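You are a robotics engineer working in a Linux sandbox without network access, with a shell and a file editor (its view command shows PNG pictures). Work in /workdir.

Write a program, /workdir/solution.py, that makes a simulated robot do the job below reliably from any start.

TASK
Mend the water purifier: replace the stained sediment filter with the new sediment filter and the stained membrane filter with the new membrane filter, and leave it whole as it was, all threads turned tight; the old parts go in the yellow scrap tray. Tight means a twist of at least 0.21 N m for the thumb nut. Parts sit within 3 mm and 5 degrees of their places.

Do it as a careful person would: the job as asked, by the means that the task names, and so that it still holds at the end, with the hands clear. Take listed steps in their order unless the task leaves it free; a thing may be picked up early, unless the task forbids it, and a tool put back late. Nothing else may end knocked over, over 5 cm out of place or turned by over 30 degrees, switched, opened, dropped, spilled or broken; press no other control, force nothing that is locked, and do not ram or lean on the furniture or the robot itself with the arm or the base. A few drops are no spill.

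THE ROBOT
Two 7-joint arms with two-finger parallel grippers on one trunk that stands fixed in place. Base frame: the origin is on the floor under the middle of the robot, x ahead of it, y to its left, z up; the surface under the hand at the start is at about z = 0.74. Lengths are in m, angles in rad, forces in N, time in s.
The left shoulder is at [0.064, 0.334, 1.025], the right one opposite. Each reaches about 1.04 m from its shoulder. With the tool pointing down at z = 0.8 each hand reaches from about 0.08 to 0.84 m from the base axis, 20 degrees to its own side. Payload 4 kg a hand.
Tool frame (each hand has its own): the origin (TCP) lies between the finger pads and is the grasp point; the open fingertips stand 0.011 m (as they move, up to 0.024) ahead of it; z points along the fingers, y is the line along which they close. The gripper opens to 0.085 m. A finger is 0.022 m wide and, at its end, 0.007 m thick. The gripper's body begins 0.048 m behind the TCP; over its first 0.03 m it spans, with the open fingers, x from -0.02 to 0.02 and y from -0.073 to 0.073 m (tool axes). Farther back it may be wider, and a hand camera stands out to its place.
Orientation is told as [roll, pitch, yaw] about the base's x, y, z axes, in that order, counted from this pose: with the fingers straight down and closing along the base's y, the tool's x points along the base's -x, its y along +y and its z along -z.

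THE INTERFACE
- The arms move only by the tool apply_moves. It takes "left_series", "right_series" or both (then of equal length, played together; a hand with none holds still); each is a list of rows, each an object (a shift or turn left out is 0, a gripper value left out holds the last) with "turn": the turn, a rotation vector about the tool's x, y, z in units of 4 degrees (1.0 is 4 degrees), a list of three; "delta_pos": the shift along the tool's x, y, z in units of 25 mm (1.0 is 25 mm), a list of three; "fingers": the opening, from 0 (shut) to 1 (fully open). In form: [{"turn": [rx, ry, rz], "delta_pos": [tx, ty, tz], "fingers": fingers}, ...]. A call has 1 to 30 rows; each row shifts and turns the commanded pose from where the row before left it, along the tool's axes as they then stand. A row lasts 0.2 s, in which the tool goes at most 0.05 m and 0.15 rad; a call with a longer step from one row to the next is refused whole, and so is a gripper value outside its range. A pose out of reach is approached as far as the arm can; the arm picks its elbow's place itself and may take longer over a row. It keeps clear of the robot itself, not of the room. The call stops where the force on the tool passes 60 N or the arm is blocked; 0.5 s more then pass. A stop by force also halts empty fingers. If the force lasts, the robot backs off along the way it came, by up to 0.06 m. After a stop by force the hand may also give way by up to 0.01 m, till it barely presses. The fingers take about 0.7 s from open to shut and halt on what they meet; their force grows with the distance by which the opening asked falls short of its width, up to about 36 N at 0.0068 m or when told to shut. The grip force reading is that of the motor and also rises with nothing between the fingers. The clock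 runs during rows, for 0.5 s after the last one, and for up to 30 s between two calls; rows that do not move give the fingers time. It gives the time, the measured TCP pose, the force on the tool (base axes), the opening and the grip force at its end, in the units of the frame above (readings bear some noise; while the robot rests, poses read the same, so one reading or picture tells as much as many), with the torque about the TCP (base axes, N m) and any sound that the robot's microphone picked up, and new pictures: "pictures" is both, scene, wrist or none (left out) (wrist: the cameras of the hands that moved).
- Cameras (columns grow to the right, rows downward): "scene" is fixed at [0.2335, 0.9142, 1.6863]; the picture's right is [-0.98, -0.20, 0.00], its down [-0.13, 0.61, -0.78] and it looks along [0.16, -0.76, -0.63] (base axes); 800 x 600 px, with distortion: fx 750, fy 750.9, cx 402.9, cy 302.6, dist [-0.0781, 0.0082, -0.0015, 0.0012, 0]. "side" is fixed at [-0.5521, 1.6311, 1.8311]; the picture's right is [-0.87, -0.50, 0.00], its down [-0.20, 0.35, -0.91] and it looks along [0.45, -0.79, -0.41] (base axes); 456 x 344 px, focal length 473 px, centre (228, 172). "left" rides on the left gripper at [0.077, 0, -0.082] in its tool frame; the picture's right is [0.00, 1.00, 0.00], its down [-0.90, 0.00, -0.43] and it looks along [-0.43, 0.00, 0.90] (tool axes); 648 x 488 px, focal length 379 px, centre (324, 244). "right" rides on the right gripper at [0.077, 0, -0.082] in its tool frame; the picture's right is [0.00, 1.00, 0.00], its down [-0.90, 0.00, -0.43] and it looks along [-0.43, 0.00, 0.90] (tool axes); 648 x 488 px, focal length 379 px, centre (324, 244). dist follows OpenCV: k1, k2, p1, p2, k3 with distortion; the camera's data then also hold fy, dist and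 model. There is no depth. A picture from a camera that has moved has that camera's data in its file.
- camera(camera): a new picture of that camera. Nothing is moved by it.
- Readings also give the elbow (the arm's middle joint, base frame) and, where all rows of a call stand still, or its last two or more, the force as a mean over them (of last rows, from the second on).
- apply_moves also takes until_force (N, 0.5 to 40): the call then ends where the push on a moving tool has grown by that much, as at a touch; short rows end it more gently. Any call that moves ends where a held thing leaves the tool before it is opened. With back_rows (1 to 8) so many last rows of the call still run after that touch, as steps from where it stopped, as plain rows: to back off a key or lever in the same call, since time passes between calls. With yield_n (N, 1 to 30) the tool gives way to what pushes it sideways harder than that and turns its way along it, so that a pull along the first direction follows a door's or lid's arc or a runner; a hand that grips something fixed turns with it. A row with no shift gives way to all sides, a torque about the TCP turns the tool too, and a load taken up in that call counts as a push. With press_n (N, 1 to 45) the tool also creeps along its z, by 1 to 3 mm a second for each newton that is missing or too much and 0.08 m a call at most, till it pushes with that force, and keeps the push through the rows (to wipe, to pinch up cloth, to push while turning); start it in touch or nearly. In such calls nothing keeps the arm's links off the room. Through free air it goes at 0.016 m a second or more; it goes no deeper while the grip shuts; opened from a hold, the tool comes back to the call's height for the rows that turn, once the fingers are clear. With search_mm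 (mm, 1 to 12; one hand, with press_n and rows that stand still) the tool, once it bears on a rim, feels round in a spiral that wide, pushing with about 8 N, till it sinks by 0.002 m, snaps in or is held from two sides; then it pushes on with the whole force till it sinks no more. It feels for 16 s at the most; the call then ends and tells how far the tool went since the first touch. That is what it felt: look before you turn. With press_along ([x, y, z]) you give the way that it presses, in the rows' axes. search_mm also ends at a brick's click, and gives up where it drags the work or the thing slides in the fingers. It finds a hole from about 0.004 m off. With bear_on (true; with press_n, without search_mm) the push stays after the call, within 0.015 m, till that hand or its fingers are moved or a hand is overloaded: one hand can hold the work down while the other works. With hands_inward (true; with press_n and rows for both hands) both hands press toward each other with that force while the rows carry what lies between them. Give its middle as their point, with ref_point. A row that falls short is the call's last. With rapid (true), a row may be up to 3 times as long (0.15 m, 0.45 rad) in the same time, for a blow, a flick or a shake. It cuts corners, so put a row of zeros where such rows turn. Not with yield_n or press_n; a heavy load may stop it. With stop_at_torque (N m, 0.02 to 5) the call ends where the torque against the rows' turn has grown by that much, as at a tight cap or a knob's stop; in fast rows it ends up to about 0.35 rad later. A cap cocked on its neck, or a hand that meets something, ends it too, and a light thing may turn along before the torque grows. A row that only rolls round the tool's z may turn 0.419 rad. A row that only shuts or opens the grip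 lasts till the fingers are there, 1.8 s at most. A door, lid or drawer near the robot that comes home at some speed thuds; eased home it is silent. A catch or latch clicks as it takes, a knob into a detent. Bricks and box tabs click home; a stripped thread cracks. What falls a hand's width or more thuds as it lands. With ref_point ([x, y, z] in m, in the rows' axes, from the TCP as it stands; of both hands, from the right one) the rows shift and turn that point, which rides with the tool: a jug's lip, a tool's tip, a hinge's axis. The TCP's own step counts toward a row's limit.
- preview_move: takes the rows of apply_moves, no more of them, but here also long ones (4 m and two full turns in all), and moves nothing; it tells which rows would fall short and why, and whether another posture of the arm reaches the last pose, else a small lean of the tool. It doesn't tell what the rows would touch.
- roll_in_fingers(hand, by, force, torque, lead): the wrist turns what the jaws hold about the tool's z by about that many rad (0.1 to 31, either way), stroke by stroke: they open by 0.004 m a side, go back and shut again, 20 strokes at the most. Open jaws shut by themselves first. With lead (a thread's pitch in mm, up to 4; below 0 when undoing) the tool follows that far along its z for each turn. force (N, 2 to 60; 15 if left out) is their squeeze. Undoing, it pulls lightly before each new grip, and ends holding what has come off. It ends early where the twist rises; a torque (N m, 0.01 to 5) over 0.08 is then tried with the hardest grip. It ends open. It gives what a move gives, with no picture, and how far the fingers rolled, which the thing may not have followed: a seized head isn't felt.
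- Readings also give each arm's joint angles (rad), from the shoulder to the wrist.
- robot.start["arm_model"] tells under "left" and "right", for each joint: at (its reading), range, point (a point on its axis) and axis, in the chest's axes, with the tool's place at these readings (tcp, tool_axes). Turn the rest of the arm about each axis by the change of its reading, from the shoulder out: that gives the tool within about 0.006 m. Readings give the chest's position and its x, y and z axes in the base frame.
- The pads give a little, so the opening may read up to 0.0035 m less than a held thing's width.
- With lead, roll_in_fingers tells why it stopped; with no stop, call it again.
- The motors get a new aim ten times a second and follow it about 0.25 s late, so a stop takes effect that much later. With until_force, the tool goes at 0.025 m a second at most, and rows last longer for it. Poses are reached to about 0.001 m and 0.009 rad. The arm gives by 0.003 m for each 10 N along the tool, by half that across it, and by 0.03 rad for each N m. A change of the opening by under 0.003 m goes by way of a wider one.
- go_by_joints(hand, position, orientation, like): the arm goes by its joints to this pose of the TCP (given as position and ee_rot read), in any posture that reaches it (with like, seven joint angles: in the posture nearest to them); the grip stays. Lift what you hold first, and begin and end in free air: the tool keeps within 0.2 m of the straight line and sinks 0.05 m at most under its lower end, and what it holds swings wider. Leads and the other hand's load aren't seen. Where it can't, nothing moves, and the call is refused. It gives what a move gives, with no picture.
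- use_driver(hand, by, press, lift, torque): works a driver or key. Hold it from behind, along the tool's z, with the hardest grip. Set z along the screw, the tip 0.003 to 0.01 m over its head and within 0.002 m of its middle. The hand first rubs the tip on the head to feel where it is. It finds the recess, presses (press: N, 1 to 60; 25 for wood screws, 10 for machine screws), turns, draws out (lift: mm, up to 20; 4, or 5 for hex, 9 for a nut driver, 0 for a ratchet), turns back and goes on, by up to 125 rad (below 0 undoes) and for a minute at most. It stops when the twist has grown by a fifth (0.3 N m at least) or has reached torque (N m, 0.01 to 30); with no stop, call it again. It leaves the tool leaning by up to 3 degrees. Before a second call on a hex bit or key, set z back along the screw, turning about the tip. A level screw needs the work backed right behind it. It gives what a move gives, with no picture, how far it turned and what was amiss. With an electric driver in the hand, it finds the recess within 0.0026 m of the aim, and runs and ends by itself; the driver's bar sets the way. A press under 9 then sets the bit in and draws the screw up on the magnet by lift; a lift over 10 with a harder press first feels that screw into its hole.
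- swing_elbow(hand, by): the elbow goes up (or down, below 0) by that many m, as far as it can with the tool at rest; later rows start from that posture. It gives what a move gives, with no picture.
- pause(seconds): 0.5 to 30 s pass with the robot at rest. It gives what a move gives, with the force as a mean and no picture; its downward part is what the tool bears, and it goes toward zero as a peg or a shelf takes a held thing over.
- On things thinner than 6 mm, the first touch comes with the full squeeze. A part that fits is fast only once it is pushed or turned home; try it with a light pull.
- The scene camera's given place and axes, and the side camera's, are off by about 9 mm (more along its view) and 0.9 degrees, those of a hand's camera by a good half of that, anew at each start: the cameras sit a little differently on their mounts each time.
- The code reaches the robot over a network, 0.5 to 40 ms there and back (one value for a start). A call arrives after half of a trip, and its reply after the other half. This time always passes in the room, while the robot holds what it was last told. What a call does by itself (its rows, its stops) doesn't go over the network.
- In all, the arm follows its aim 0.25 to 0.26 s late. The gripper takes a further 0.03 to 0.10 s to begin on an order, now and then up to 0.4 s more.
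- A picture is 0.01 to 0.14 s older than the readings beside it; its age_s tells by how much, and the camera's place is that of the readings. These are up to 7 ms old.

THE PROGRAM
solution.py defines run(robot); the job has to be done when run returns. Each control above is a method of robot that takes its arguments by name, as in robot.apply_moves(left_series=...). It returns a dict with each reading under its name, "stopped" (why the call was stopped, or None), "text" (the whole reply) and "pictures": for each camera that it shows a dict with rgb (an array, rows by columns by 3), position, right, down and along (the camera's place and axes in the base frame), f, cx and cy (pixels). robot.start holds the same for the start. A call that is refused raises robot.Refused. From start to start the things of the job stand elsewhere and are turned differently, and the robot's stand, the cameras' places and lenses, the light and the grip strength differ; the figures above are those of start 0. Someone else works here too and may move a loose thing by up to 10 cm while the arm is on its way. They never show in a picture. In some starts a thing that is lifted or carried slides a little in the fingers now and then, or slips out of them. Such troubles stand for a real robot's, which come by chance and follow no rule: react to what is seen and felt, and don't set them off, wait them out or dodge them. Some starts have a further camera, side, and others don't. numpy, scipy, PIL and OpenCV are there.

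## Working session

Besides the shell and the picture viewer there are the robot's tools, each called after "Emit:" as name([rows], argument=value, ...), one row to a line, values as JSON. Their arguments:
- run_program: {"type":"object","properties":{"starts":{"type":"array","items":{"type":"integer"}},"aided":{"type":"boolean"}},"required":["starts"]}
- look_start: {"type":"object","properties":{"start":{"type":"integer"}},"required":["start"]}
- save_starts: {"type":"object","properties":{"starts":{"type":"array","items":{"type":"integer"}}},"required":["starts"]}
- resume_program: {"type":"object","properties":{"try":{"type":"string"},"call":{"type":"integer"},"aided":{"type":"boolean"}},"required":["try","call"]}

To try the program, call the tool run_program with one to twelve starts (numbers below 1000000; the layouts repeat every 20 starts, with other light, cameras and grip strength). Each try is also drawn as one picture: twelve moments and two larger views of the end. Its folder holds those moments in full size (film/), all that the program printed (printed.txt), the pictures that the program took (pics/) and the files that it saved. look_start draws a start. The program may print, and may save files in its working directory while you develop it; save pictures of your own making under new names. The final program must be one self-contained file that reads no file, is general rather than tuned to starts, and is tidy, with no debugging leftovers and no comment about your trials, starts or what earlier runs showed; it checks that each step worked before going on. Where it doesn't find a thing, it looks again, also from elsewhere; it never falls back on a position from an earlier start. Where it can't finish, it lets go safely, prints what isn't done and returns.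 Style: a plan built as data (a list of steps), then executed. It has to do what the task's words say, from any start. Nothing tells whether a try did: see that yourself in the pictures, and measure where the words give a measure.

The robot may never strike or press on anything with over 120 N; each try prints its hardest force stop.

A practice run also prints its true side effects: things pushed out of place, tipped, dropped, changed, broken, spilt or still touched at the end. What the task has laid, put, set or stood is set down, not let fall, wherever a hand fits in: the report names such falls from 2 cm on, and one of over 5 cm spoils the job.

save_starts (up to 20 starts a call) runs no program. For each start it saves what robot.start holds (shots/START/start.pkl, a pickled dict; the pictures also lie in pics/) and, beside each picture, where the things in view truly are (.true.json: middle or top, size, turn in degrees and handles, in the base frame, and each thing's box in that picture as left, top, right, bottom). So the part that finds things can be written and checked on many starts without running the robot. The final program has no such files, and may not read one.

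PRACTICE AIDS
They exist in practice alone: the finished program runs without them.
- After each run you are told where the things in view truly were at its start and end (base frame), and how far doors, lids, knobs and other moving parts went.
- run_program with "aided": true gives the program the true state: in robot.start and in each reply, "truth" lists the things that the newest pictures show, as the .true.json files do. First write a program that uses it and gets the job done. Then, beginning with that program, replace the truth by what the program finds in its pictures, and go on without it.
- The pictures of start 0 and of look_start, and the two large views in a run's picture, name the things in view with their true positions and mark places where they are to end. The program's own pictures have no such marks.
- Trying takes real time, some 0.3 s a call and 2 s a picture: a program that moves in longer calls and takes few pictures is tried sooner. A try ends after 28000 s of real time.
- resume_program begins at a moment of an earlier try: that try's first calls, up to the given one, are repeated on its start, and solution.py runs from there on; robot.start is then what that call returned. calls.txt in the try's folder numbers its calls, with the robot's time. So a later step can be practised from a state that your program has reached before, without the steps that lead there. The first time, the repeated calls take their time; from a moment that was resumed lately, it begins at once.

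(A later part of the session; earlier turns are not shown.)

```bash
cd /workdir && ls && wc -l src/* && cat src/a_head.py src/b_models.py
```

```text
dev
pics
runs
shots
solution.py
src
src_v014
start0
   77 src/a_head.py
  148 src/b_models.py
  162 src/c_vision.py
  119 src/d_find.py
  212 src/e_arm.py
  146 src/f_bench.py
  407 src/g_job.py
 1271 total
"""Mend the water purifier: replace its sediment filter and its membrane filter.

The hand cameras find each thing by fitting a model of plain solids to the edges in
their pictures. The job itself is the list PLAN near the end of this file.
"""
from dataclasses import dataclass

import cv2
import numpy as np
from scipy import ndimage
from scipy.optimize import least_squares
from scipy.spatial.transform import Rotation

TABLE = 0.74                               # height of the work surface
DOWN = np.diag([-1.0, 1.0, -1.0])          # tool axes at roll = pitch = yaw = 0


class Trouble(Exception):
    """Something that keeps a step from being done."""


# ---------------------------------------------------------------- frames

def frame(position=(0, 0, 0), turn=(0, 0, 0)):
    """A 4 x 4 frame from a position and a rotation vector."""
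    out = np.eye(4)
    out[:3, :3] = Rotation.from_rotvec(turn).as_matrix()
    out[:3, 3] = position
    return out


def level(x, y, z, yaw=0.0):
    return frame((x, y, z), (0, 0, yaw))


def tool_down(x, y, z, yaw=0.0):
    """The pose of a tool that points straight down."""
    out = level(x, y, z, yaw)
    out[:3, :3] = out[:3, :3] @ DOWN
    return out


def shifted(pose, by):
    return frame(by) @ pose


def at_height(pose, z):
    return shifted(pose, (0, 0, z - pose[2, 3]))


def transform(pose, points):
    return points @ pose[:3, :3].T + pose[:3, 3]


def heading(pose):
    """The yaw of a thing or a tool, read from its y axis."""
    return np.arctan2(-pose[0, 1], pose[1, 1])


def wrap(angle, period=2 * np.pi):
    return (angle + period / 2) % period - period / 2


def apart(a, b):
    """The level distance between two frames."""
    return np.hypot(*(a[:2, 3] - b[:2, 3]))


def ring(radius, count=8, x=0.0):
    angles = np.arange(count) * 2 * np.pi / count
    return np.c_[x + radius * np.cos(angles), radius * np.sin(angles)]


def lattice(xs, ys):
    return np.array([(x, y) for x in xs for y in ys], float)


# ---------------------------------------------------------------- models

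PAINT = {'table': (0.62, 0.62, 0.62), 'white': (0.95, 0.95, 0.95), 'steel': (0.7, 0.7, 0.7),
         'slate': (0.27, 0.28, 0.3), 'black': (0.15, 0.15, 0.16), 'brown': (0.5, 0.32, 0.18),
         'orange': (0.85, 0.45, 0.15), 'green': (0.2, 0.58, 0.33), 'blue': (0.15, 0.42, 0.75),
         'purple': (0.45, 0.25, 0.58), 'yellow': (0.8, 0.71, 0.4), 'unknown': (np.nan,) * 3}
HUES = {'orange': (24, 12), 'yellow': (48, 10), 'green': (145, 25), 'blue': (213, 16), 'purple': (275, 22)}


@dataclass
class Solid:
    """An upright cylinder (size: radius) or box (size: half lengths), with holes (x, radius)."""
    paint: str
    bottom: float
    top: float
    size: object
    at: tuple = (0.0, 0.0)
    holes: tuple = ()

    def hit(self, eye, rays):
        """How far each ray from the eye goes till it meets the solid, and how well lit it is there."""
        start = eye - (*self.at, 0)

        def slab(axis, low, high):
            return np.sort((np.array([[low], [high]]) - start[axis]) / rays[:, axis], axis=0)

        def tube(x, radius):
            offset = start[:2] - (x, 0)
            a, b = (rays[:, :2] ** 2).sum(1), rays[:, :2] @ offset
            root = np.sqrt(b * b - a * (offset @ offset - radius ** 2))
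            return np.array([-b - root, -b + root]) / a

        with np.errstate(all='ignore'):
            spans = [slab(2, self.bottom, self.top)]
            if np.isscalar(self.size):
                spans.append(tube(0, self.size))
            else:
                spans += [slab(axis, -half, half) for axis, half in enumerate(self.size)]
            near, far = np.max([s[0] for s in spans], 0), np.min([s[1] for s in spans], 0)
            light = np.ones(len(rays))
            for hole in self.holes:
                enter, leave = tube(*hole)
                within = (enter < near) & (near < leave)
                near[within], light[within] = leave[within], 0.6
            return np.where((near < far) & (near > 0), near, np.inf), light

    def outline(self, eye, step):
        """Points, with their directions, on the lines that may show as edges from the eye."""
        rims, posts = [], []
        circles = list(self.holes)
        if np.isscalar(self.size):
            circles.append((0, self.size))
            away = eye[:2] - self.at
            if np.hypot(*away) > self.size:
                angles = np.arctan2(away[1], away[0]) + np.array([-1, 1]) * np.arccos(self.size / np.hypot(*away))
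                posts = self.size * np.c_[np.cos(angles), np.sin(angles)]
        else:
            corners = np.array([(-1, -1), (1, -1), (1, 1), (-1, 1)]) * self.size
            for a, b in zip(corners, np.roll(corners, 1, 0)):
                length = np.hypot(*(b - a))
                along = np.arange(0.005, length - 0.0049, step)[:, None]
                rims.append((a + along * (b - a) / length, np.tile((b - a) / length, (len(along), 1))))
        for x, radius in circles:
            unit = ring(1, int(max(8, 2 * np.pi * radius / step)))
            rims.append((radius * unit + (x, 0), unit[:, ::-1] * (-1, 1)))
        lines = [np.c_[xy, np.full(len(xy), z), way, np.zeros(len(xy))]
                 for xy, way in rims for z in (self.bottom, self.top)]
        lines += [[(*xy, z, 0, 0, 1)] for xy in posts for z in np.arange(self.bottom + step, self.top, 2 * step)]
        lines = np.concatenate(lines)
        return lines[:, :3] + (*self.at, 0), lines[:, 3:]


@dataclass
class Kind:
    """A kind of thing, in a frame at the middle of its foot."""
    solids: list
    marks: list                 # (look, height, points) for the coarse search; '-' negates a look
    period: float               # the turn after which it looks the same; 0 if it is round
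    grip: float = 0.0           # height of the grasp point
    width: float = 0.0          # the opening that reads while it is held
    opening: float = 0.0        # the opening with which the hand comes and goes


def filter_kind(colour, body):
    solids = [Solid(body, 0, 0.1243, 0.0252), Solid(colour if body == 'white' else body, 0.04, 0.1128, 0.0256),
              Solid(colour, 0.12, 0.137, 0.0118), Solid(body, 0.13, 0.151, 0.005)]
    marks = [(colour, 0.137, ring(0.0085))]
    if body == 'white':
        marks += [(colour, 0.08, ring(0.008)), ('white', 0.124, ring(0.02))]
    else:
        marks += [('orange', 0.124, ring(0.02))]
    return Kind(solids, marks, 0, grip=0.115, width=0.049, opening=0.08)


SLOTS = {'orange': -0.114, 'green': -0.038, 'blue': 0.038, 'purple': 0.114}
STUD = 0.16
BASE = Kind([Solid('white', 0, 0.031, (0.1793, 0.0544))]
            + [Solid(colour, 0.03, 0.048, 0.031, (x, 0), ((0, 0.026),)) for colour, x in SLOTS.items()]
            + [Solid('steel', 0.03, 0.178, 0.004, (x, 0)) for x in (-STUD, STUD)]
            + [Solid('blue', 0.03, 0.042, 0.0076, (x, 0.038)) for x in (-STUD, STUD)],
            [(colour, 0.045, ring(0.028, x=x)) for colour, x in SLOTS.items()], 2 * np.pi)
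HOLES = tuple((x, 0.0122) for x in SLOTS.values()) + ((-STUD, 0.0048), (STUD, 0.0048))
PLATE = Kind([Solid('slate', 0, 0.01, (0.1752, 0.024), holes=HOLES), Solid('slate', 0.01, 0.034, (0.017, 0.006)),
              Solid('unknown', 0, 0.0001, (0.17, 0.013))],
             [('dark', 0.01, lattice(np.linspace(-0.165, 0.165, 12), (-0.017, 0.017))),
              ('-dark', 0.01, lattice(np.linspace(-0.15, 0.15, 6), (-0.034, 0.034))),
              ('-dark', 0.01, lattice((-0.187, 0.187), (-0.012, 0.012)))],
             np.pi, grip=0.038, width=0.012, opening=0.036)
NUT = Kind([Solid('black', 0, 0.006, 0.009), Solid('black', 0.006, 0.0175, 0.0147)],
           [('dark', 0.0175, ring(0.009)), ('-dark', 0.0175, ring(0.024, 12))],
           0, grip=0.028, width=0.028, opening=0.044)
PIPE = Kind([Solid('white', 0.02, 0.0265, (0.038, 0.007)), Solid('white', 0.0155, 0.0285, (0.038, 0.004))]
            + [Solid(paint, bottom, top, radius, (x, 0)) for x in (-0.038, 0.038)
               for paint, bottom, top, radius in (('blue', 0, 0.0022, 0.0098), ('white', 0.001, 0.029, 0.0095))],
            [('pale', 0.029, lattice(np.linspace(-0.04, 0.04, 9), (0,))),
             ('-pale', 0.029, lattice(np.linspace(-0.024, 0.024, 4), (-0.013, 0.013))),
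             ('-pale', 0.029, lattice((-0.055, 0.055), (0,)))],
            np.pi, grip=0.03, width=0.0136, opening=0.04)
TRAY = Kind([Solid('yellow', 0, 0.045, (0.074, 0.099))],
            [('yellow', 0.045, lattice((-0.065, 0, 0.065), (-0.09, -0.03, 0.03, 0.09))),
             ('-yellow', 0.045, lattice((-0.09, 0.09), (-0.08, 0, 0.08))),
             ('-yellow', 0.045, lattice((-0.055, 0, 0.055), (-0.115, 0.115)))], np.pi)


class Thing:
    """A thing and where it is: on the table (holder None), in another thing, or in a hand."""

    def __init__(self, name, kind, holder=None, local=None):
        self.name, self.kind, self.holder, self.local = name, kind, holder, local
        self.lost = local is None

    @property
    def pose(self):
        return self.local if self.holder is None else self.holder.pose @ self.local

    def put(self, pose, holder=None):
        self.holder = holder
        self.local = pose if holder is None else np.linalg.inv(holder.pose) @ pose


def finger_solids(opening):
    """The fingers in the tool frame, a little too large."""
    inner = opening / 2
    return [solid for side in (-1, 1) for solid in (
        Solid('unknown', -0.03, 0.026, (0.012, 0.009), (0, side * (inner + 0.008))),
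        Solid('unknown', -0.06, -0.008, (0.021, 0.04), (0, side * (inner + 0.04))))]
```

```bash
cd /workdir && cat src/c_vision.py src/d_find.py
```

```text
# ---------------------------------------------------------------- vision

class View:
    """A hand camera's picture, with its colour cast and brightness evened out."""

    def __init__(self, picture, arm):
        rgb = cv2.GaussianBlur(picture['rgb'].astype(np.float32), (0, 0), 0.8)
        sample = rgb[:320:4, ::4].reshape(-1, 3)
        bright = sample.mean(1)
        grey = (np.ptp(sample, axis=1) < 0.25 * bright) & (bright > 0.5 * np.percentile(bright, 90)) & (bright < 245)
        self.image = rgb * (0.62 / np.median(sample[grey] if grey.any() else sample + 1, axis=0))
        self.told = frame(picture['position'])
        self.told[:3, :3] = np.c_[picture['right'], picture['down'], picture['along']]
        self.focal, self.centre = picture['f'], np.array([picture['cx'], picture['cy']]) - 0.5
        self.arm, self.tool, self.opening = arm, arm.pose, arm.opening

    @property
    def pose(self):
        return self.told @ self.arm.mount

    def project(self, points, pose=None):
        local = transform(np.linalg.inv(self.pose if pose is None else pose), points)
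        return self.focal * local[..., :2] / np.maximum(local[..., 2:], 1e-3) + self.centre

    def inside(self, pixels, border=3):
        return ((pixels >= border) & (pixels <= np.array(self.image.shape[1::-1]) - 1 - border)).all(-1)

    def colours(self, pixels):
        return cv2.remap(self.image, pixels.astype(np.float32), None, cv2.INTER_LINEAR, borderMode=cv2.BORDER_REPLICATE)

    def cast(self, pixels, things):
        """For each pixel: which of the things shows there (-1: none; last: the hand), and in what paint."""
        rays = np.c_[(pixels - self.centre) / self.focal, np.ones(len(pixels))]
        depth, which = np.full(len(rays), np.inf), np.full(len(rays), -1)
        paint = np.tile(PAINT['table'], (len(rays), 1))
        bodies = [(thing.pose, thing.kind.solids) for thing in things] + [(self.tool, finger_solids(self.opening))]
        for index, (pose, solids) in enumerate(bodies):
            camera = np.linalg.inv(pose) @ self.pose
            turned = rays @ camera[:3, :3].T
            for solid in solids:
                reach, light = solid.hit(camera[:3, 3], turned)
                nearer = reach < depth
                depth[nearer], which[nearer] = reach[nearer], index
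                paint[nearer] = np.outer(light[nearer], PAINT[solid.paint])
        return which, paint

    def shows(self, thing, scene):
        """Whether a thing ought to be in plain sight."""
        top = max(thing.kind.solids, key=lambda solid: solid.top)
        pixels = self.project(transform(thing.pose, np.array([(*top.at, top.top - 0.002), (0, 0, 0)])))
        return (self.inside(pixels, 40).all() and np.linalg.norm((self.pose - thing.pose)[:3, 3]) < 0.45
                and len(self.expected_edges([thing], scene)[0]) > 30)

    def expected_edges(self, group, scene):
        """The visible edges of a group of things: points, normals in the picture, and steps in colour."""
        points, ways = [], []
        for thing in group:
            eye = transform(np.linalg.inv(thing.pose), self.pose[:3, 3])
            for solid in thing.kind.solids:
                step = 5 * np.linalg.norm(eye - (*solid.at, solid.top)) / self.focal
                point, way = solid.outline(eye, step)
                points.append(transform(thing.pose, point))
                ways.append(way @ thing.pose[:3, :3].T)
        points, ways = np.concatenate(points), np.concatenate(ways)
        pixels = self.project(points)
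        normals = (self.project(points + 1e-5 * ways) - pixels)[:, ::-1] * (1, -1)
        normals /= np.linalg.norm(normals, axis=1, keepdims=True) + 1e-12
        things = group + [thing for thing in scene if thing not in group]
        keep = np.flatnonzero(self.inside(pixels))
        for gap in (0.03, 2.0):
            sides = np.concatenate([pixels[keep] + sign * gap * normals[keep] for sign in (1, -1)])
            ahead, behind = np.split(self.cast(sides, things)[1], 2)
            steps = ahead - behind
            shows = np.nan_to_num(np.linalg.norm(steps, axis=1)) > 0.15
            keep, steps = keep[shows], steps[shows]
        return points[keep], normals[keep], steps

    def found_edges(self, points, normals, steps, reach):
        """Where, along its normal, each expected edge shows in the picture, and how clearly (1 is plain)."""
        pixels = self.project(points)
        offsets = np.arange(-reach - 1.5, reach + 1.6, 0.5)
        lines = pixels[:, None] + offsets[:, None] * normals[:, None]
        across = normals[:, None, ::-1] * (1, -1)
        profile = sum(self.colours(lines + side * across) for side in (-1.5, 0, 1.5)) / 3
        signal = (profile * steps[:, None]).sum(2) / (steps ** 2).sum(1, keepdims=True)
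        slope = (signal[:, 3:] - signal[:, :-3]) / 1.5
        offsets = offsets[:-3] + 0.75
        peak = np.zeros(slope.shape, bool)
        peak[:, 1:-1] = (slope[:, 1:-1] >= slope[:, 2:]) & (slope[:, 1:-1] > slope[:, :-2])
        merit = np.where(peak, np.clip(slope, 0, 0.3) * (1 - 0.5 * (offsets / (reach + 1)) ** 2), 0)
        rows, best = np.arange(len(points)), merit.argmax(1).clip(1, len(offsets) - 2)
        before, top, after = (slope[rows, best + k] for k in (-1, 0, 1))
        shift = offsets[best] + 0.25 * np.clip((before - after) / np.minimum(before - 2 * top + after, -1e-6), -2, 2)
        clear = np.where(peak[rows, best], np.clip((top - 0.02) / 0.08, 0, 3), 0)
        return pixels + shift[:, None] * normals, clear

    def plan(self, xs, ys, z):
        """The picture laid onto the plane at height z, and where it covers that plane."""
        points = np.stack(np.broadcast_arrays(xs[:, None], ys[None], z), -1)
        pixels = self.project(points)
        if not hasattr(self, 'open_field'):
            coarse = lattice(*(np.arange(0, size, 4) for size in self.image.shape[:2]))[:, ::-1]
            held = [self.arm.held] if self.arm.held else []
            self.open_field = (self.cast(coarse, held)[0] < 0).reshape(-1, (self.image.shape[1] + 3) // 4)
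        seen = self.inside(pixels)
        columns, rows = (pixels[seen] / 4).astype(int).T
        seen[seen] = self.open_field[rows, columns]
        return self.colours(pixels), seen


ON_TABLE = (0.02, 0.02, 1e-6, 1e-6, 1e-6, 0.3)
FIXED = (1e-6,) * 6
MOUNT_PLAY = (0.005,) * 3 + (0.01,) * 3


def fit(thing, views, scene, play=ON_TABLE, calibrate=False, reaches=(14, 7, 3, 2)):
    """Move a thing, with all that it holds, onto its edges in the views.

    play is how freely it may shift and turn along its own axes. With calibrate, the
    camera's place on the hand is fitted too. Gives the share of the expected edges that
    were found, along whichever of its x and y axes they tell less about.
    """
    group = [thing] + [other for other in scene if other.holder is thing]
    arm = views[0].arm
    scale = np.r_[play, MOUNT_PLAY if calibrate else []]
    support = 0.0
    for reach in reaches:
        matches = []
        for view in views:
            points, normals, steps = view.expected_edges(group, scene)
            if len(points):
                pixels, clear = view.found_edges(points, normals, steps, reach)
                strength = np.minimum(np.linalg.norm(steps, axis=1), 0.8)
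                matches.append((view, transform(np.linalg.inv(thing.pose), points), normals, pixels, clear, strength))
        if sum(len(match[1]) for match in matches) < 20:
            return 0.0
        clear, strength = (np.concatenate([match[k] for match in matches]) for k in (4, 5))

        def misses(x):
            step = x * scale
            pose = thing.pose @ frame(step[:3], step[3:6])
            mount = frame(step[6:9], step[9:]) if calibrate else np.eye(4)
            return np.concatenate([((view.project(transform(pose, points), view.pose @ mount) - pixels) * normals).sum(1)
                                   for view, points, normals, pixels, _, _ in matches])

        x = np.zeros(len(scale))
        miss = misses(x)
        slopes = np.array([(misses(0.01 * unit) - miss) / 0.01 for unit in np.eye(len(x))]).T
        for width in np.geomspace(reach, max(0.7, reach / 6), 8):
            weight = clear * strength / (1 + ((miss + slopes @ x) / width) ** 2) ** 2
            x = -np.linalg.solve(slopes.T @ (weight[:, None] * slopes) + np.eye(len(x)), slopes.T @ (weight * miss))
        found = np.minimum(clear, 1) * (np.abs(misses(x)) < 1.5)
        telling = strength[:, None] * slopes[:, np.flatnonzero(scale[:3] == scale[:3].max())] ** 2
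        telling /= (telling / strength[:, None]).max(0)
        support = (found @ telling / np.maximum(telling.sum(0), 3)).min()
        step = x * scale
        thing.local = thing.local @ frame(step[:3], step[3:6])
        if calibrate:
            arm.mount = arm.mount @ frame(step[6:9], step[9:])
    return support


CELL = 0.003
XS, YS = np.arange(0.1, 0.9, CELL), np.arange(-0.7, 0.5, CELL)      # the grid laid over the table


def ramp(value, low, high):
    return np.clip((value - low) / (high - low), 0, 1)


def likeness(colours, look):
    """How much each cell of a plan picture has a look: a hue, 'dark', 'white' or 'pale' (lighter than around)."""
    hue, saturation, value = cv2.split(cv2.cvtColor(colours, cv2.COLOR_RGB2HSV))
    if look == 'dark':
        return ramp(value, 0.44, 0.3)
    if look == 'white':
        return ramp(value, 0.35, 0.55) * ramp(saturation, 0.3, 0.15)
    if look == 'pale':
        return ramp(value - cv2.GaussianBlur(value, (0, 0), 0.01 / CELL), 0, 0.07) * ramp(saturation, 0.3, 0.15)
    middle, spread = HUES[look]
    return np.exp(-0.5 * (wrap(hue - middle, 360) / spread) ** 2) * ramp(saturation, 0.22, 0.42) * ramp(value, 0.08, 0.16)


def candidates(thing, views, scene, floor, within=None, count=4):
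    """The poses on a level floor at which the thing's marks agree best with the views."""
    parts = [(thing.kind, np.eye(4))] + [(other.kind, other.local) for other in scene if other.holder is thing]
    marks = [(look, round(floor + local[2, 3] + z, 3), transform(local, np.c_[points, np.zeros(len(points))])[:, :2])
             for kind, local in parts for look, z, points in kind.marks]
    plans = {z: [view.plan(XS, YS, z) for view in views] for z in {mark[1] for mark in marks}}
    size = max(np.hypot(*mark[2].T).max() for mark in marks)
    pad, maps = int(size / CELL) + 2, {}
    for look, z in {mark[:2] for mark in marks}:
        total, seen_by = 0.003, 0.01
        for colours, seen in plans[z]:
            like = likeness(colours, look.lstrip('-'))
            total, seen_by = total + seen * (1 - like if look[0] == '-' else like), seen_by + seen
        maps[look, z] = np.pad((total / seen_by).astype(np.float32), pad)
    stride = 2 if size > 0.1 else 1
    xs, ys = XS[::stride], YS[::stride]
    best, best_yaw = np.full((len(xs), len(ys)), -np.inf), np.zeros((len(xs), len(ys)))
    for yaw in np.arange(0, thing.kind.period + 1e-6, 0.003 * (1 + stride) / size):
        score = 0
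        for look, z, points in marks:
            cells = np.round(points @ level(0, 0, 0, yaw)[:2, :2].T / CELL).astype(int) + pad
            total = sum(maps[look, z][i:i + len(XS):stride, j:j + len(YS):stride] for i, j in cells)
            score = score + np.log(0.15 + total / len(cells))
        better = score > best
        best[better], best_yaw[better] = score[better], yaw
    if within:
        best[np.hypot(xs[:, None] - thing.pose[0, 3], ys - thing.pose[1, 3]) > within] = -np.inf
    poses = []
    for _ in range(count):
        i, j = np.unravel_index(best.argmax(), best.shape)
        poses.append(level(xs[i], ys[j], floor, best_yaw[i, j]))
        best[np.hypot(xs[:, None] - xs[i], ys - ys[j]) < 0.02] = -np.inf
    return poses


def height_map(things):
    """How high the things stand over each cell of the grid."""
    heights = np.zeros((len(XS), len(YS)), np.float32)
    for thing in things:
        for solid in thing.kind.solids:
            if np.isscalar(solid.size):
                outline = ring(solid.size, 12) + solid.at
            else:
                outline = lattice((-1, 1), (-1, 1)) * solid.size + solid.at
            corners = transform(thing.pose, np.array([(*xy, z) for xy in outline for z in (solid.bottom, solid.top)]))
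            cells = np.round((corners[:, 1::-1] - (YS[0], XS[0])) / CELL).astype(np.int32)
            cover = cv2.fillConvexPoly(np.zeros_like(heights), cv2.convexHull(cells), corners[:, 2].max() - TABLE)
            heights = np.maximum(heights, cover)
    return heights


def disc(radius):
    cells = int(radius / CELL)
    return np.hypot(*np.ogrid[-cells:cells + 1, -cells:cells + 1]) < cells + 0.5


def distance_to(cells):
    """The distance from each cell of the grid to the marked ones; below 0 within them."""
    return (ndimage.distance_transform_edt(~cells) - ndimage.distance_transform_edt(cells)) * CELL


def lookup(grid, places, points):
    """The least value of a grid under a set of points, laid out at each of the places."""
    cells = np.round((places[:, None] + points - (XS[0], YS[0])) / CELL).astype(int)
    return grid[cells[..., 0].clip(0, len(XS) - 1), cells[..., 1].clip(0, len(YS) - 1)].min(1)


class Table:
    """Where the table is bare, and what stands on and around it besides the things of the job."""

    def __init__(self, views, scene):
        beside = distance_to(height_map(scene) > 0)
        self.bare = np.zeros(beside.shape, bool)
        steps = []
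        for view in views:
            colours, seen = view.plan(XS, YS, TABLE)
            _, saturation, value = cv2.split(cv2.cvtColor(colours, cv2.COLOR_RGB2HSV))
            step = np.abs(np.gradient(np.log(cv2.GaussianBlur(value, (0, 0), 0.7) + 0.05)))
            plain = seen & (saturation < 0.3) & (value > 0.25) & (np.hypot(*step) < 0.035) & (beside > 0)
            regions, _ = ndimage.label(ndimage.binary_opening(plain, disc(0.01)))
            touching = np.bincount(regions[beside < 0.025], minlength=regions.max() + 1) > 60
            self.bare |= touching[regions] & (regions > 0)
            steps.append(np.ma.array(step, mask=[~seen] * 2))
        front, wall = (self.border(steps, beside < 0, axis) for axis in (0, 1))
        self.wall = YS[wall]
        self.bare = ndimage.binary_closing(self.bare, disc(0.007))
        self.bare[:front + 2], self.bare[:, :wall + 2] = False, False
        self.clutter = np.where(ndimage.binary_opening(~self.bare & (beside > 0.015), disc(0.007)), 0.22, 0.0)
        self.clutter[:front + 6], self.clutter[:, :wall + 2] = 0.0, np.inf

    @staticmethod
    def border(steps, taken, axis):
        """The first long straight edge before the things: the table's front (axis 0) or the wall's foot (1)."""
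        lines = np.ma.array([np.ma.median(step[axis], axis=1 - axis) for step in steps]).mean(0).filled(1.0)
        first = np.flatnonzero(taken.any(1 - axis))[0]
        return max(np.flatnonzero(lines[:first] > 0.04), default=0)
```

```bash
cd /workdir && cat src/e_arm.py src/f_bench.py
```

```text
# ---------------------------------------------------------------- arms

REACH, WRIST = 0.73, 0.31       # from the shoulder to the wrist at the most; from the wrist to the TCP
STIFFNESS = 5000                # of the arm across the tool, N / m
CLEAR = 0.96                    # a carried thing's foot travels this high
FREE = 0.926                    # and goes straight up at least this high before it moves sideways
REST = {'left': (0.33, 0.42, 1.18, 0.6), 'right': (0.34, -0.28, 1.2, -0.6)}


def turn_between(a, b):
    """The rotation vector, in the base frame, that turns frame a into frame b."""
    return Rotation.from_matrix(b[:3, :3] @ a[:3, :3].T).as_rotvec()


class Chain:
    """An arm's kinematics."""

    def __init__(self, start, name):
        model = start['arm_model'][name]
        self.side = 1 if name == 'left' else -1
        self.at, self.range = np.array(model['at']), np.array(model['range'])
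        self.points = np.add(model['point'], start['chest position'])
        self.axes = model['axis'] / np.linalg.norm(model['axis'], axis=1, keepdims=True)
        self.tool = frame(np.add(model['tcp'], start['chest position']),
                          Rotation.from_matrix(np.transpose(model['tool_axes'])).as_rotvec())
        self.shoulder = self.points[1]

    def forward(self, joints):
        """The tool's pose, and a point on each joint's axis with its direction."""
        link, points, axes = np.eye(4), [], []
        turns = Rotation.from_rotvec(self.axes * (joints - self.at)[:, None]).as_matrix()
        for point, axis, turn in zip(self.points, self.axes, turns):
            points.append(transform(link, point))
            axes.append(link[:3, :3] @ axis)
            link = link @ np.r_[np.c_[turn, point - turn @ point], [(0, 0, 0, 1)]]
        return link @ self.tool, np.array(points), np.array(axes)

    def posture(self, goal):
        """Joint angles for a pose, with the elbow high and leaning to the left, away from the wall."""
        upper, fore = np.linalg.norm(self.points[[3, 5]] - self.points[[1, 3]], axis=1)
        wrist = goal[:3, 3] - WRIST * goal[:3, 2] - self.shoulder
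        length, ahead = min(np.linalg.norm(wrist), upper + fore - 0.002), wrist / np.linalg.norm(wrist)
        along = (upper ** 2 - fore ** 2 + length ** 2) / (2 * length)
        left = np.cross((0, 0, 1), ahead) / np.hypot(*ahead[:2])
        for lean in np.arange(0.3, 1.0, 0.05):
            out = np.cos(lean) * np.cross(ahead, left) + np.sin(lean) * left
            elbow = along * ahead + np.sqrt(upper ** 2 - along ** 2) * out
            if self.side > 0 or elbow[1] > 0.12:
                break
        upper_yaw, fore_yaw = np.arctan2(*elbow[1::-1]), np.arctan2(*(wrist - elbow)[1::-1])
        guess = np.array([-self.side * upper_yaw, np.arccos(elbow[2] / upper),
                          self.side * (fore_yaw - upper_yaw), 1.3, 0, 1.4, 0])
        tool, _, axes = self.forward(guess)
        guess[6] = turn_between(tool, goal) @ axes[6]

        def misses(joints):
            tool, points, _ = self.forward(joints)
            beyond = joints - joints.clip(self.range[:, 0] + 0.08, self.range[:, 1] - 0.08)
            return np.r_[100 * (tool - goal)[:3, 3], 30 * turn_between(tool, goal),
                         10 * beyond, points[3] - self.shoulder - elbow]

        return least_squares(misses, guess, max_nfev=40).x


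class Arm:
    """An arm with its hand, its camera, and what it holds."""

    def __init__(self, robot, name):
        self.robot, self.name = robot, name
        self.chain = Chain(robot.start, name)
        self.rest = tool_down(*REST[name])
        self.mount, self.calibrated, self.held = np.eye(4), False, None
        self.read(robot.start)
        self.aim = self.pose

    def read(self, reply):
        position, angles, self.joints, self.elbow, self.opening, self.force, self.moment = (
            np.array(reply[f'{self.name}_{key}'])
            for key in ('position', 'ee_rot', 'joint angles', 'elbow', 'gripper_width', 'wrist_force', 'moment'))
        self.force = np.array(reply.get(f'{self.name}_mean force', self.force))
        self.pose = frame(position, Rotation.from_euler('xyz', angles).as_rotvec()) @ tool_down(0, 0, 0)

    def call(self, control, **arguments):
        """Use one of the robot's controls. Gives why it stopped early, if it did."""
        try:
            reply = getattr(self.robot, control)(**arguments)
        except self.robot.Refused as refusal:
            raise Trouble(f'{control} was refused: {refusal}')
        self.read(reply)
        stopped = reply['stopped'] or ''
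        if self.held and ('left the tool' in stopped or self.opening < self.held.kind.width / 2):
            thing, self.held, self.aim = self.held, None, self.pose
            thing.put(thing.pose)
            thing.lost = True
            raise Trouble(f'the {thing.name} slipped out of the fingers')
        return stopped

    def look(self):
        self.call('pause', seconds=0.5)
        return View(self.robot.camera(camera=self.name)['pictures'][self.name], self)

    def grip(self, opening):
        self.call('apply_moves', **{f'{self.name}_series': [{'fingers': opening / 0.085}]})

    def play(self, shift, turn, count, **guard):
        """Shift (base axes) and turn (tool axes) the tool in so many rows. Gives whether the guard ended that."""
        start = self.aim
        rows = [{'turn': (turn / count / np.radians(4)).tolist(),
                 'delta_pos': (shift @ (start @ frame(turn=turn * row / count))[:3, :3] / count / 0.025).tolist()}
                for row in range(count)]
        for first in range(0, count, 30):
            stopped = self.call('apply_moves', **{f'{self.name}_series': rows[first:first + 30]}, **guard)
            if "row's line" in stopped:
                self.aim = shifted(start, shift * (shift @ (self.pose - start)[:3, 3]) / (shift @ shift))
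                return True
            if stopped:
                self.aim = self.pose
                if 'the torque grew' in stopped:
                    return True
                raise Trouble(stopped)
        self.aim = shifted(start @ frame(turn=turn), shift)
        if np.linalg.norm((self.pose - self.aim)[:3, 3]) > 0.01:
            raise Trouble(f'the {self.name} arm fell short')
        return False

    def move(self, goal, step=0.012, **guard):
        """Go straight to a pose, by a step a row. Gives whether the guard ended that."""
        shift, turn = (goal - self.aim)[:3, 3], turn_between(self.aim, goal) @ self.aim[:3, :3]
        size = max(np.linalg.norm(shift) / step, np.linalg.norm(turn) / 0.1)
        return size > 0.01 and self.play(shift, turn, int(size) + 1, **guard)

    def feel(self, rise, force, step=0.002):
        """Go slowly up or down till the force has grown by so much. Gives whether it did."""
        return self.move(shifted(self.aim, (0, 0, rise)), step, until_force=force)

    def wiggle(self, radius):
        """Circle once while pressing down lightly, so that a held part finds its hole; then give way sideways."""
        steps = np.diff(np.r_[[(0, 0)], ring(radius), [(radius, 0), (0, 0)]], axis=0)
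        rows = [{'delta_pos': [*(step / 0.025).tolist(), 0]} for step in steps]
        stopped = self.call('apply_moves', **{f'{self.name}_series': rows}, press_n=2)
        self.aim = self.pose if stopped else at_height(self.aim, self.pose[2, 3])
        self.call('pause', seconds=0.5)
        self.move(shifted(self.aim, (*self.force[:2] / STIFFNESS, 0)))

    def spin(self, angle, rise=0.0, step=0.4, **guard):
        """Turn about the vertical, anticlockwise from above. Gives whether the guard ended that."""
        return self.play(np.array([0, 0, rise]), np.array([0, 0, -angle]), int(abs(angle) / step) + 1, **guard)

    def spin_room(self, way, wall):
        """How far the tool can spin one way (1 or -1). Anticlockwise, the elbow swings toward the wall."""
        room = 1.5 - way * wrap(heading(self.aim) - self.easy_yaw(self.aim[:2, 3], 3.4))
        return min(room, (self.elbow[1] - wall - 0.13) / 0.125) if way > 0 else room

    def travel(self, goal):
        """Go through free air by the joints, in legs that keep close to the straight line."""
        if np.abs(goal - self.aim).max() < 1e-4:
            return
        like = self.chain.posture(goal)
        midway = self.chain.forward((self.joints + like) / 2)[0]
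        middle = (self.pose + goal)[:3, 3] / 2
        astray = midway[:3, 3] - middle
        if apart(self.pose, goal) > 0.08 and (np.linalg.norm(astray) > 0.04 or astray[2] < -0.01):
            self.travel(self.drawn_in(tool_down(*middle, heading(midway))))
            return self.travel(goal)
        angles = Rotation.from_matrix(goal[:3, :3] @ DOWN).as_euler('xyz')
        stopped = self.call('go_by_joints', hand=self.name, position=goal[:3, 3].tolist(),
                            orientation=angles.tolist(), like=like.tolist())
        self.aim = self.pose if stopped else goal
        if stopped:
            raise Trouble(stopped)

    def ceiling(self, places):
        """How high the tool can go over places that this arm may work at; 0 over the others."""
        away = np.linalg.norm(places - self.chain.shoulder[:2], axis=-1)
        allowed = (0.28 < away) & (away < REACH) & ((self.name == 'right') | (places[..., 1] > -0.12))
        return allowed * (self.chain.shoulder[2] - WRIST + np.sqrt(np.abs(REACH ** 2 - away ** 2)))

    def serves(self, kind, pose):
        return self.ceiling(pose[:2, 3]) >= FREE + kind.grip

    def drawn_in(self, pose):
        """The pose, moved toward or away from the shoulder as far as is needed to reach it."""
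        x, y, z = pose[:3, 3] - self.chain.shoulder
        away = np.hypot(x, y)
        reached = np.clip(away, 0.25, np.sqrt(REACH ** 2 - (z + WRIST) ** 2))
        return shifted(pose, np.array([x, y, 0]) * (reached / away - 1))

    def under_ceiling(self, pose, z):
        return at_height(pose, min(z, self.ceiling(pose[:2, 3]) or z))

    def come_over(self, pose, z):
        """Travel at height z to over a pose."""
        self.rise(z)
        self.travel(self.drawn_in(at_height(pose, z)))
        self.move(self.under_ceiling(pose, z))

    def rise(self, z):
        if self.aim[2, 3] < z - 0.002:
            self.move(self.under_ceiling(self.aim, z), step=0.025)
            self.move(self.drawn_in(at_height(self.aim, z)))

    def easy_yaw(self, places, turn=1.9):
        """The yaw at which the wrist is so far turned from the end of its range."""
        x, y = (places - self.chain.shoulder[:2]).T
        return np.arctan2(y, x) + self.chain.side * turn

    def strain(self, places, yaw):
        """How awkward a yaw of the tool is over these places."""
        turn = self.chain.side * (yaw - self.easy_yaw(places, 0)) % (2 * np.pi)
        return np.abs(turn - 1.9) + 10 * ((turn < 0.35) | (turn > 5.9))


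# ---------------------------------------------------------------- the bench

SURVEY = [(0.34, -0.26, 1.22, -0.6), (0.58, -0.28, 1.12, -0.6), (0.56, -0.05, 1.12, 0.0),
          (0.32, -0.03, 1.22, 0.0), (0.32, 0.12, 1.15, 0.0)]
SEARCH = [(0.48, 0.1, 1.1, -0.8), (0.48, 0.1, 1.1, -2.8), (0.45, -0.25, 1.15, -2.0), (0.45, -0.25, 1.15, -3.8)]
SURE = 0.35                     # the share of its edges that must show for a thing to count as found
YAWS = np.radians(np.arange(0, 360, 15))


def turned(points, yaw):
    return points @ level(0, 0, 0, yaw)[:2, :2].T


def hand_outline(opening):
    """The hand from above at yaw 0, in tiers: the height of each over the TCP, and points that cover it."""
    pad = opening / 2
    return [(-0.024, lattice((-0.011, 0.011), (-pad - 0.012, -pad, pad, pad + 0.012))),
            (0.015, lattice((-0.02, 0.02), np.linspace(-0.073, 0.073, 9))),
            (0.048, np.r_[ring(0.06, 12), lattice((-0.11, -0.08), (-0.03, 0, 0.03))])]


def footprint(kind):
    """Points that cover a thing from above."""
    x, y = np.max([np.abs(solid.at) + solid.size for solid in kind.solids], axis=0)
    return lattice(np.linspace(-x, x, int(x / 0.008) + 2), (-y, 0, y))


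def nearest_yaw(kind, pose, yaw):
    """The yaw, nearest to this one, at which a thing of this kind looks as it does at this pose."""
    return yaw + wrap(heading(pose) - yaw, kind.period) if kind.period else yaw


def hold_pose(kind, pose, yaw):
    """The pose of a tool, near this yaw, that holds a thing of this kind at this pose."""
    return tool_down(pose[0, 3], pose[1, 3], pose[2, 3] + kind.grip, nearest_yaw(kind, pose, yaw))


class Bench:
    """The things of the job: where they are, and where there is room."""

    def __init__(self):
        self.base = Thing('purifier', BASE)
        self.tray = Thing('scrap tray', TRAY)
        self.table = None
        parts = [('stained sediment filter', filter_kind('orange', 'brown'), SLOTS['orange'], 0.03),
                 ('carbon filter', filter_kind('green', 'white'), SLOTS['green'], 0.03),
                 ('stained membrane filter', filter_kind('blue', 'brown'), SLOTS['blue'], 0.03),
                 ('polishing filter', filter_kind('purple', 'white'), SLOTS['purple'], 0.03),
                 ('clamp plate', PLATE, 0, 0.155),
                 ('first nut', NUT, -STUD, 0.165), ('second nut', NUT, STUD, 0.165),
                 ('first pipe', PIPE, -0.076, 0.168), ('second pipe', PIPE, 0.076, 0.168)]
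        self.seats = {name: level(x, 0, z) for name, _, x, z in parts}
        things = [self.base, self.tray] + [Thing(name, kind, self.base, self.seats[name]) for name, kind, *_ in parts]
        for use, colour in (('sediment', 'orange'), ('membrane', 'blue')):
            things.append(Thing(f'new {use} filter', filter_kind(colour, 'white')))
            self.seats[f'new {use} filter'] = self.seats[f'stained {use} filter']
        self.things = {thing.name: thing for thing in things}

    @property
    def scene(self):
        """The things whose place is known."""
        return [thing for thing in self.things.values()
                if not thing.lost and not getattr(thing.holder, 'lost', False)]

    def seat(self, thing):
        return self.base.pose @ self.seats[thing.name]

    def gap(self, thing):
        """How far above its seat a part is."""
        return (thing.pose - self.seat(thing))[2, 3]

    def locate(self, thing, views, within=None):
        """Find a thing on the table: where it was, or else within some distance. Gives whether it was found."""
        before, lost = np.eye(4) if thing.local is None else thing.local, thing.lost
        others = [other for other in self.scene if thing not in (other, other.holder)]
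        thing.local, thing.lost = before, False
        if not lost and fit(thing, views, self.scene) > SURE:
            return True
        best, found, thing.local = SURE, None, before
        for pose in candidates(thing, views, self.scene, TABLE, within):
            if all(apart(pose, other.pose) > 0.02 for other in others):
                thing.local = level(*pose[:3, 3], nearest_yaw(thing.kind, pose, heading(before)))
                support = fit(thing, views, self.scene)
                if support > best:
                    best, found = support, thing.local
        thing.local, thing.lost = (before, lost) if found is None else (found, False)
        return found is not None

    def review(self, view, target=None):
        """Compare a view with what is known, and fix the target's place by it. Gives the things that have moved."""
        moved = []
        for thing in self.scene:
            if thing is target or thing.holder is None and view.shows(thing, self.scene):
                before = thing.local
                if not self.locate(thing, [view], within=0.13):
                    thing.lost = thing is target
                if thing.lost or apart(thing.local, before) > 0.015:
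                    moved.append(thing)
                elif thing is not target:
                    thing.local = before
        return moved

    def ease(self, arm, kind, heights, z, places, yaws):
        """How freely the hand can hold a thing with its TCP at height z: a score for each yaw and place."""
        score = -0.002 * np.array([arm.strain(places, yaw) for yaw in yaws])
        for weight, standing in ((1.0, heights), (0.3, self.table.clutter)):
            tiers = [(distance_to(standing > z + over - TABLE - 0.004), points)
                     for over, points in hand_outline(kind.opening)]
            score += weight * np.array([np.min([lookup(gaps, places, turned(points, yaw)) for gaps, points in tiers],
                                               axis=0) for yaw in yaws]).clip(max=0.02)
        return score

    def free_spot(self, thing, arms, taken=()):
        """The pose in which the first arm best sets a thing down on the table, within reach of all the arms."""
        heights = height_map([other for other in self.scene if other is not thing] + list(taken))
        heights[height_map([self.tray]) > 0] = 0.16
        floor = np.minimum(distance_to(~self.table.bare) + 0.01, distance_to(heights > 0))
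        places = lattice(XS[XS < 0.8][::3], YS[::3])
        places = places[lookup(floor, places, np.zeros((1, 2))) > 0.01]
        for arm in arms:
            places = places[arm.ceiling(places) > FREE + thing.kind.grip + 0.01]
        if not len(places):
            raise Trouble(f'there is no room to put the {thing.name} down')
        z = TABLE + thing.kind.grip
        room = np.array([lookup(floor, places, turned(footprint(thing.kind), yaw)) for yaw in YAWS])
        score = (2 * room.clip(max=0.02) + 0.5 * room.clip(max=0.04)
                 + self.ease(arms[0], thing.kind, heights, z, places, YAWS)
                 - 0.02 * np.linalg.norm(places - self.seat(thing)[:2, 3], axis=1))
        yaw, place = np.unravel_index(score.argmax(), score.shape)
        if room[yaw, place] < 0.004:
            raise Trouble(f'there is no room to put the {thing.name} down')
        return tool_down(*places[place], z, YAWS[yaw])

    def scrap_spot(self, thing, arm):
        """The pose in which an arm best stands a filter in the tray."""
        heights = height_map([other for other in self.scene if other not in (thing, self.tray)])
        places = self.tray.pose[:2, 3] + turned(lattice((-0.02, 0, 0.02), (-0.048, 0.048)), heading(self.tray.pose))
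        z = TABLE + 0.004 + thing.kind.grip
        score = (self.ease(arm, thing.kind, heights, z, places, YAWS)
                 + 2 * lookup(distance_to(heights > 0), places, ring(0.026)).clip(max=0.03)
                 - (arm.ceiling(places) < FREE + thing.kind.grip)
                 - 0.02 * np.linalg.norm(places - self.tray.pose[:2, 3], axis=1))
        yaw, place = np.unravel_index(score.argmax(), score.shape)
        return tool_down(*places[place], z, YAWS[yaw])
```

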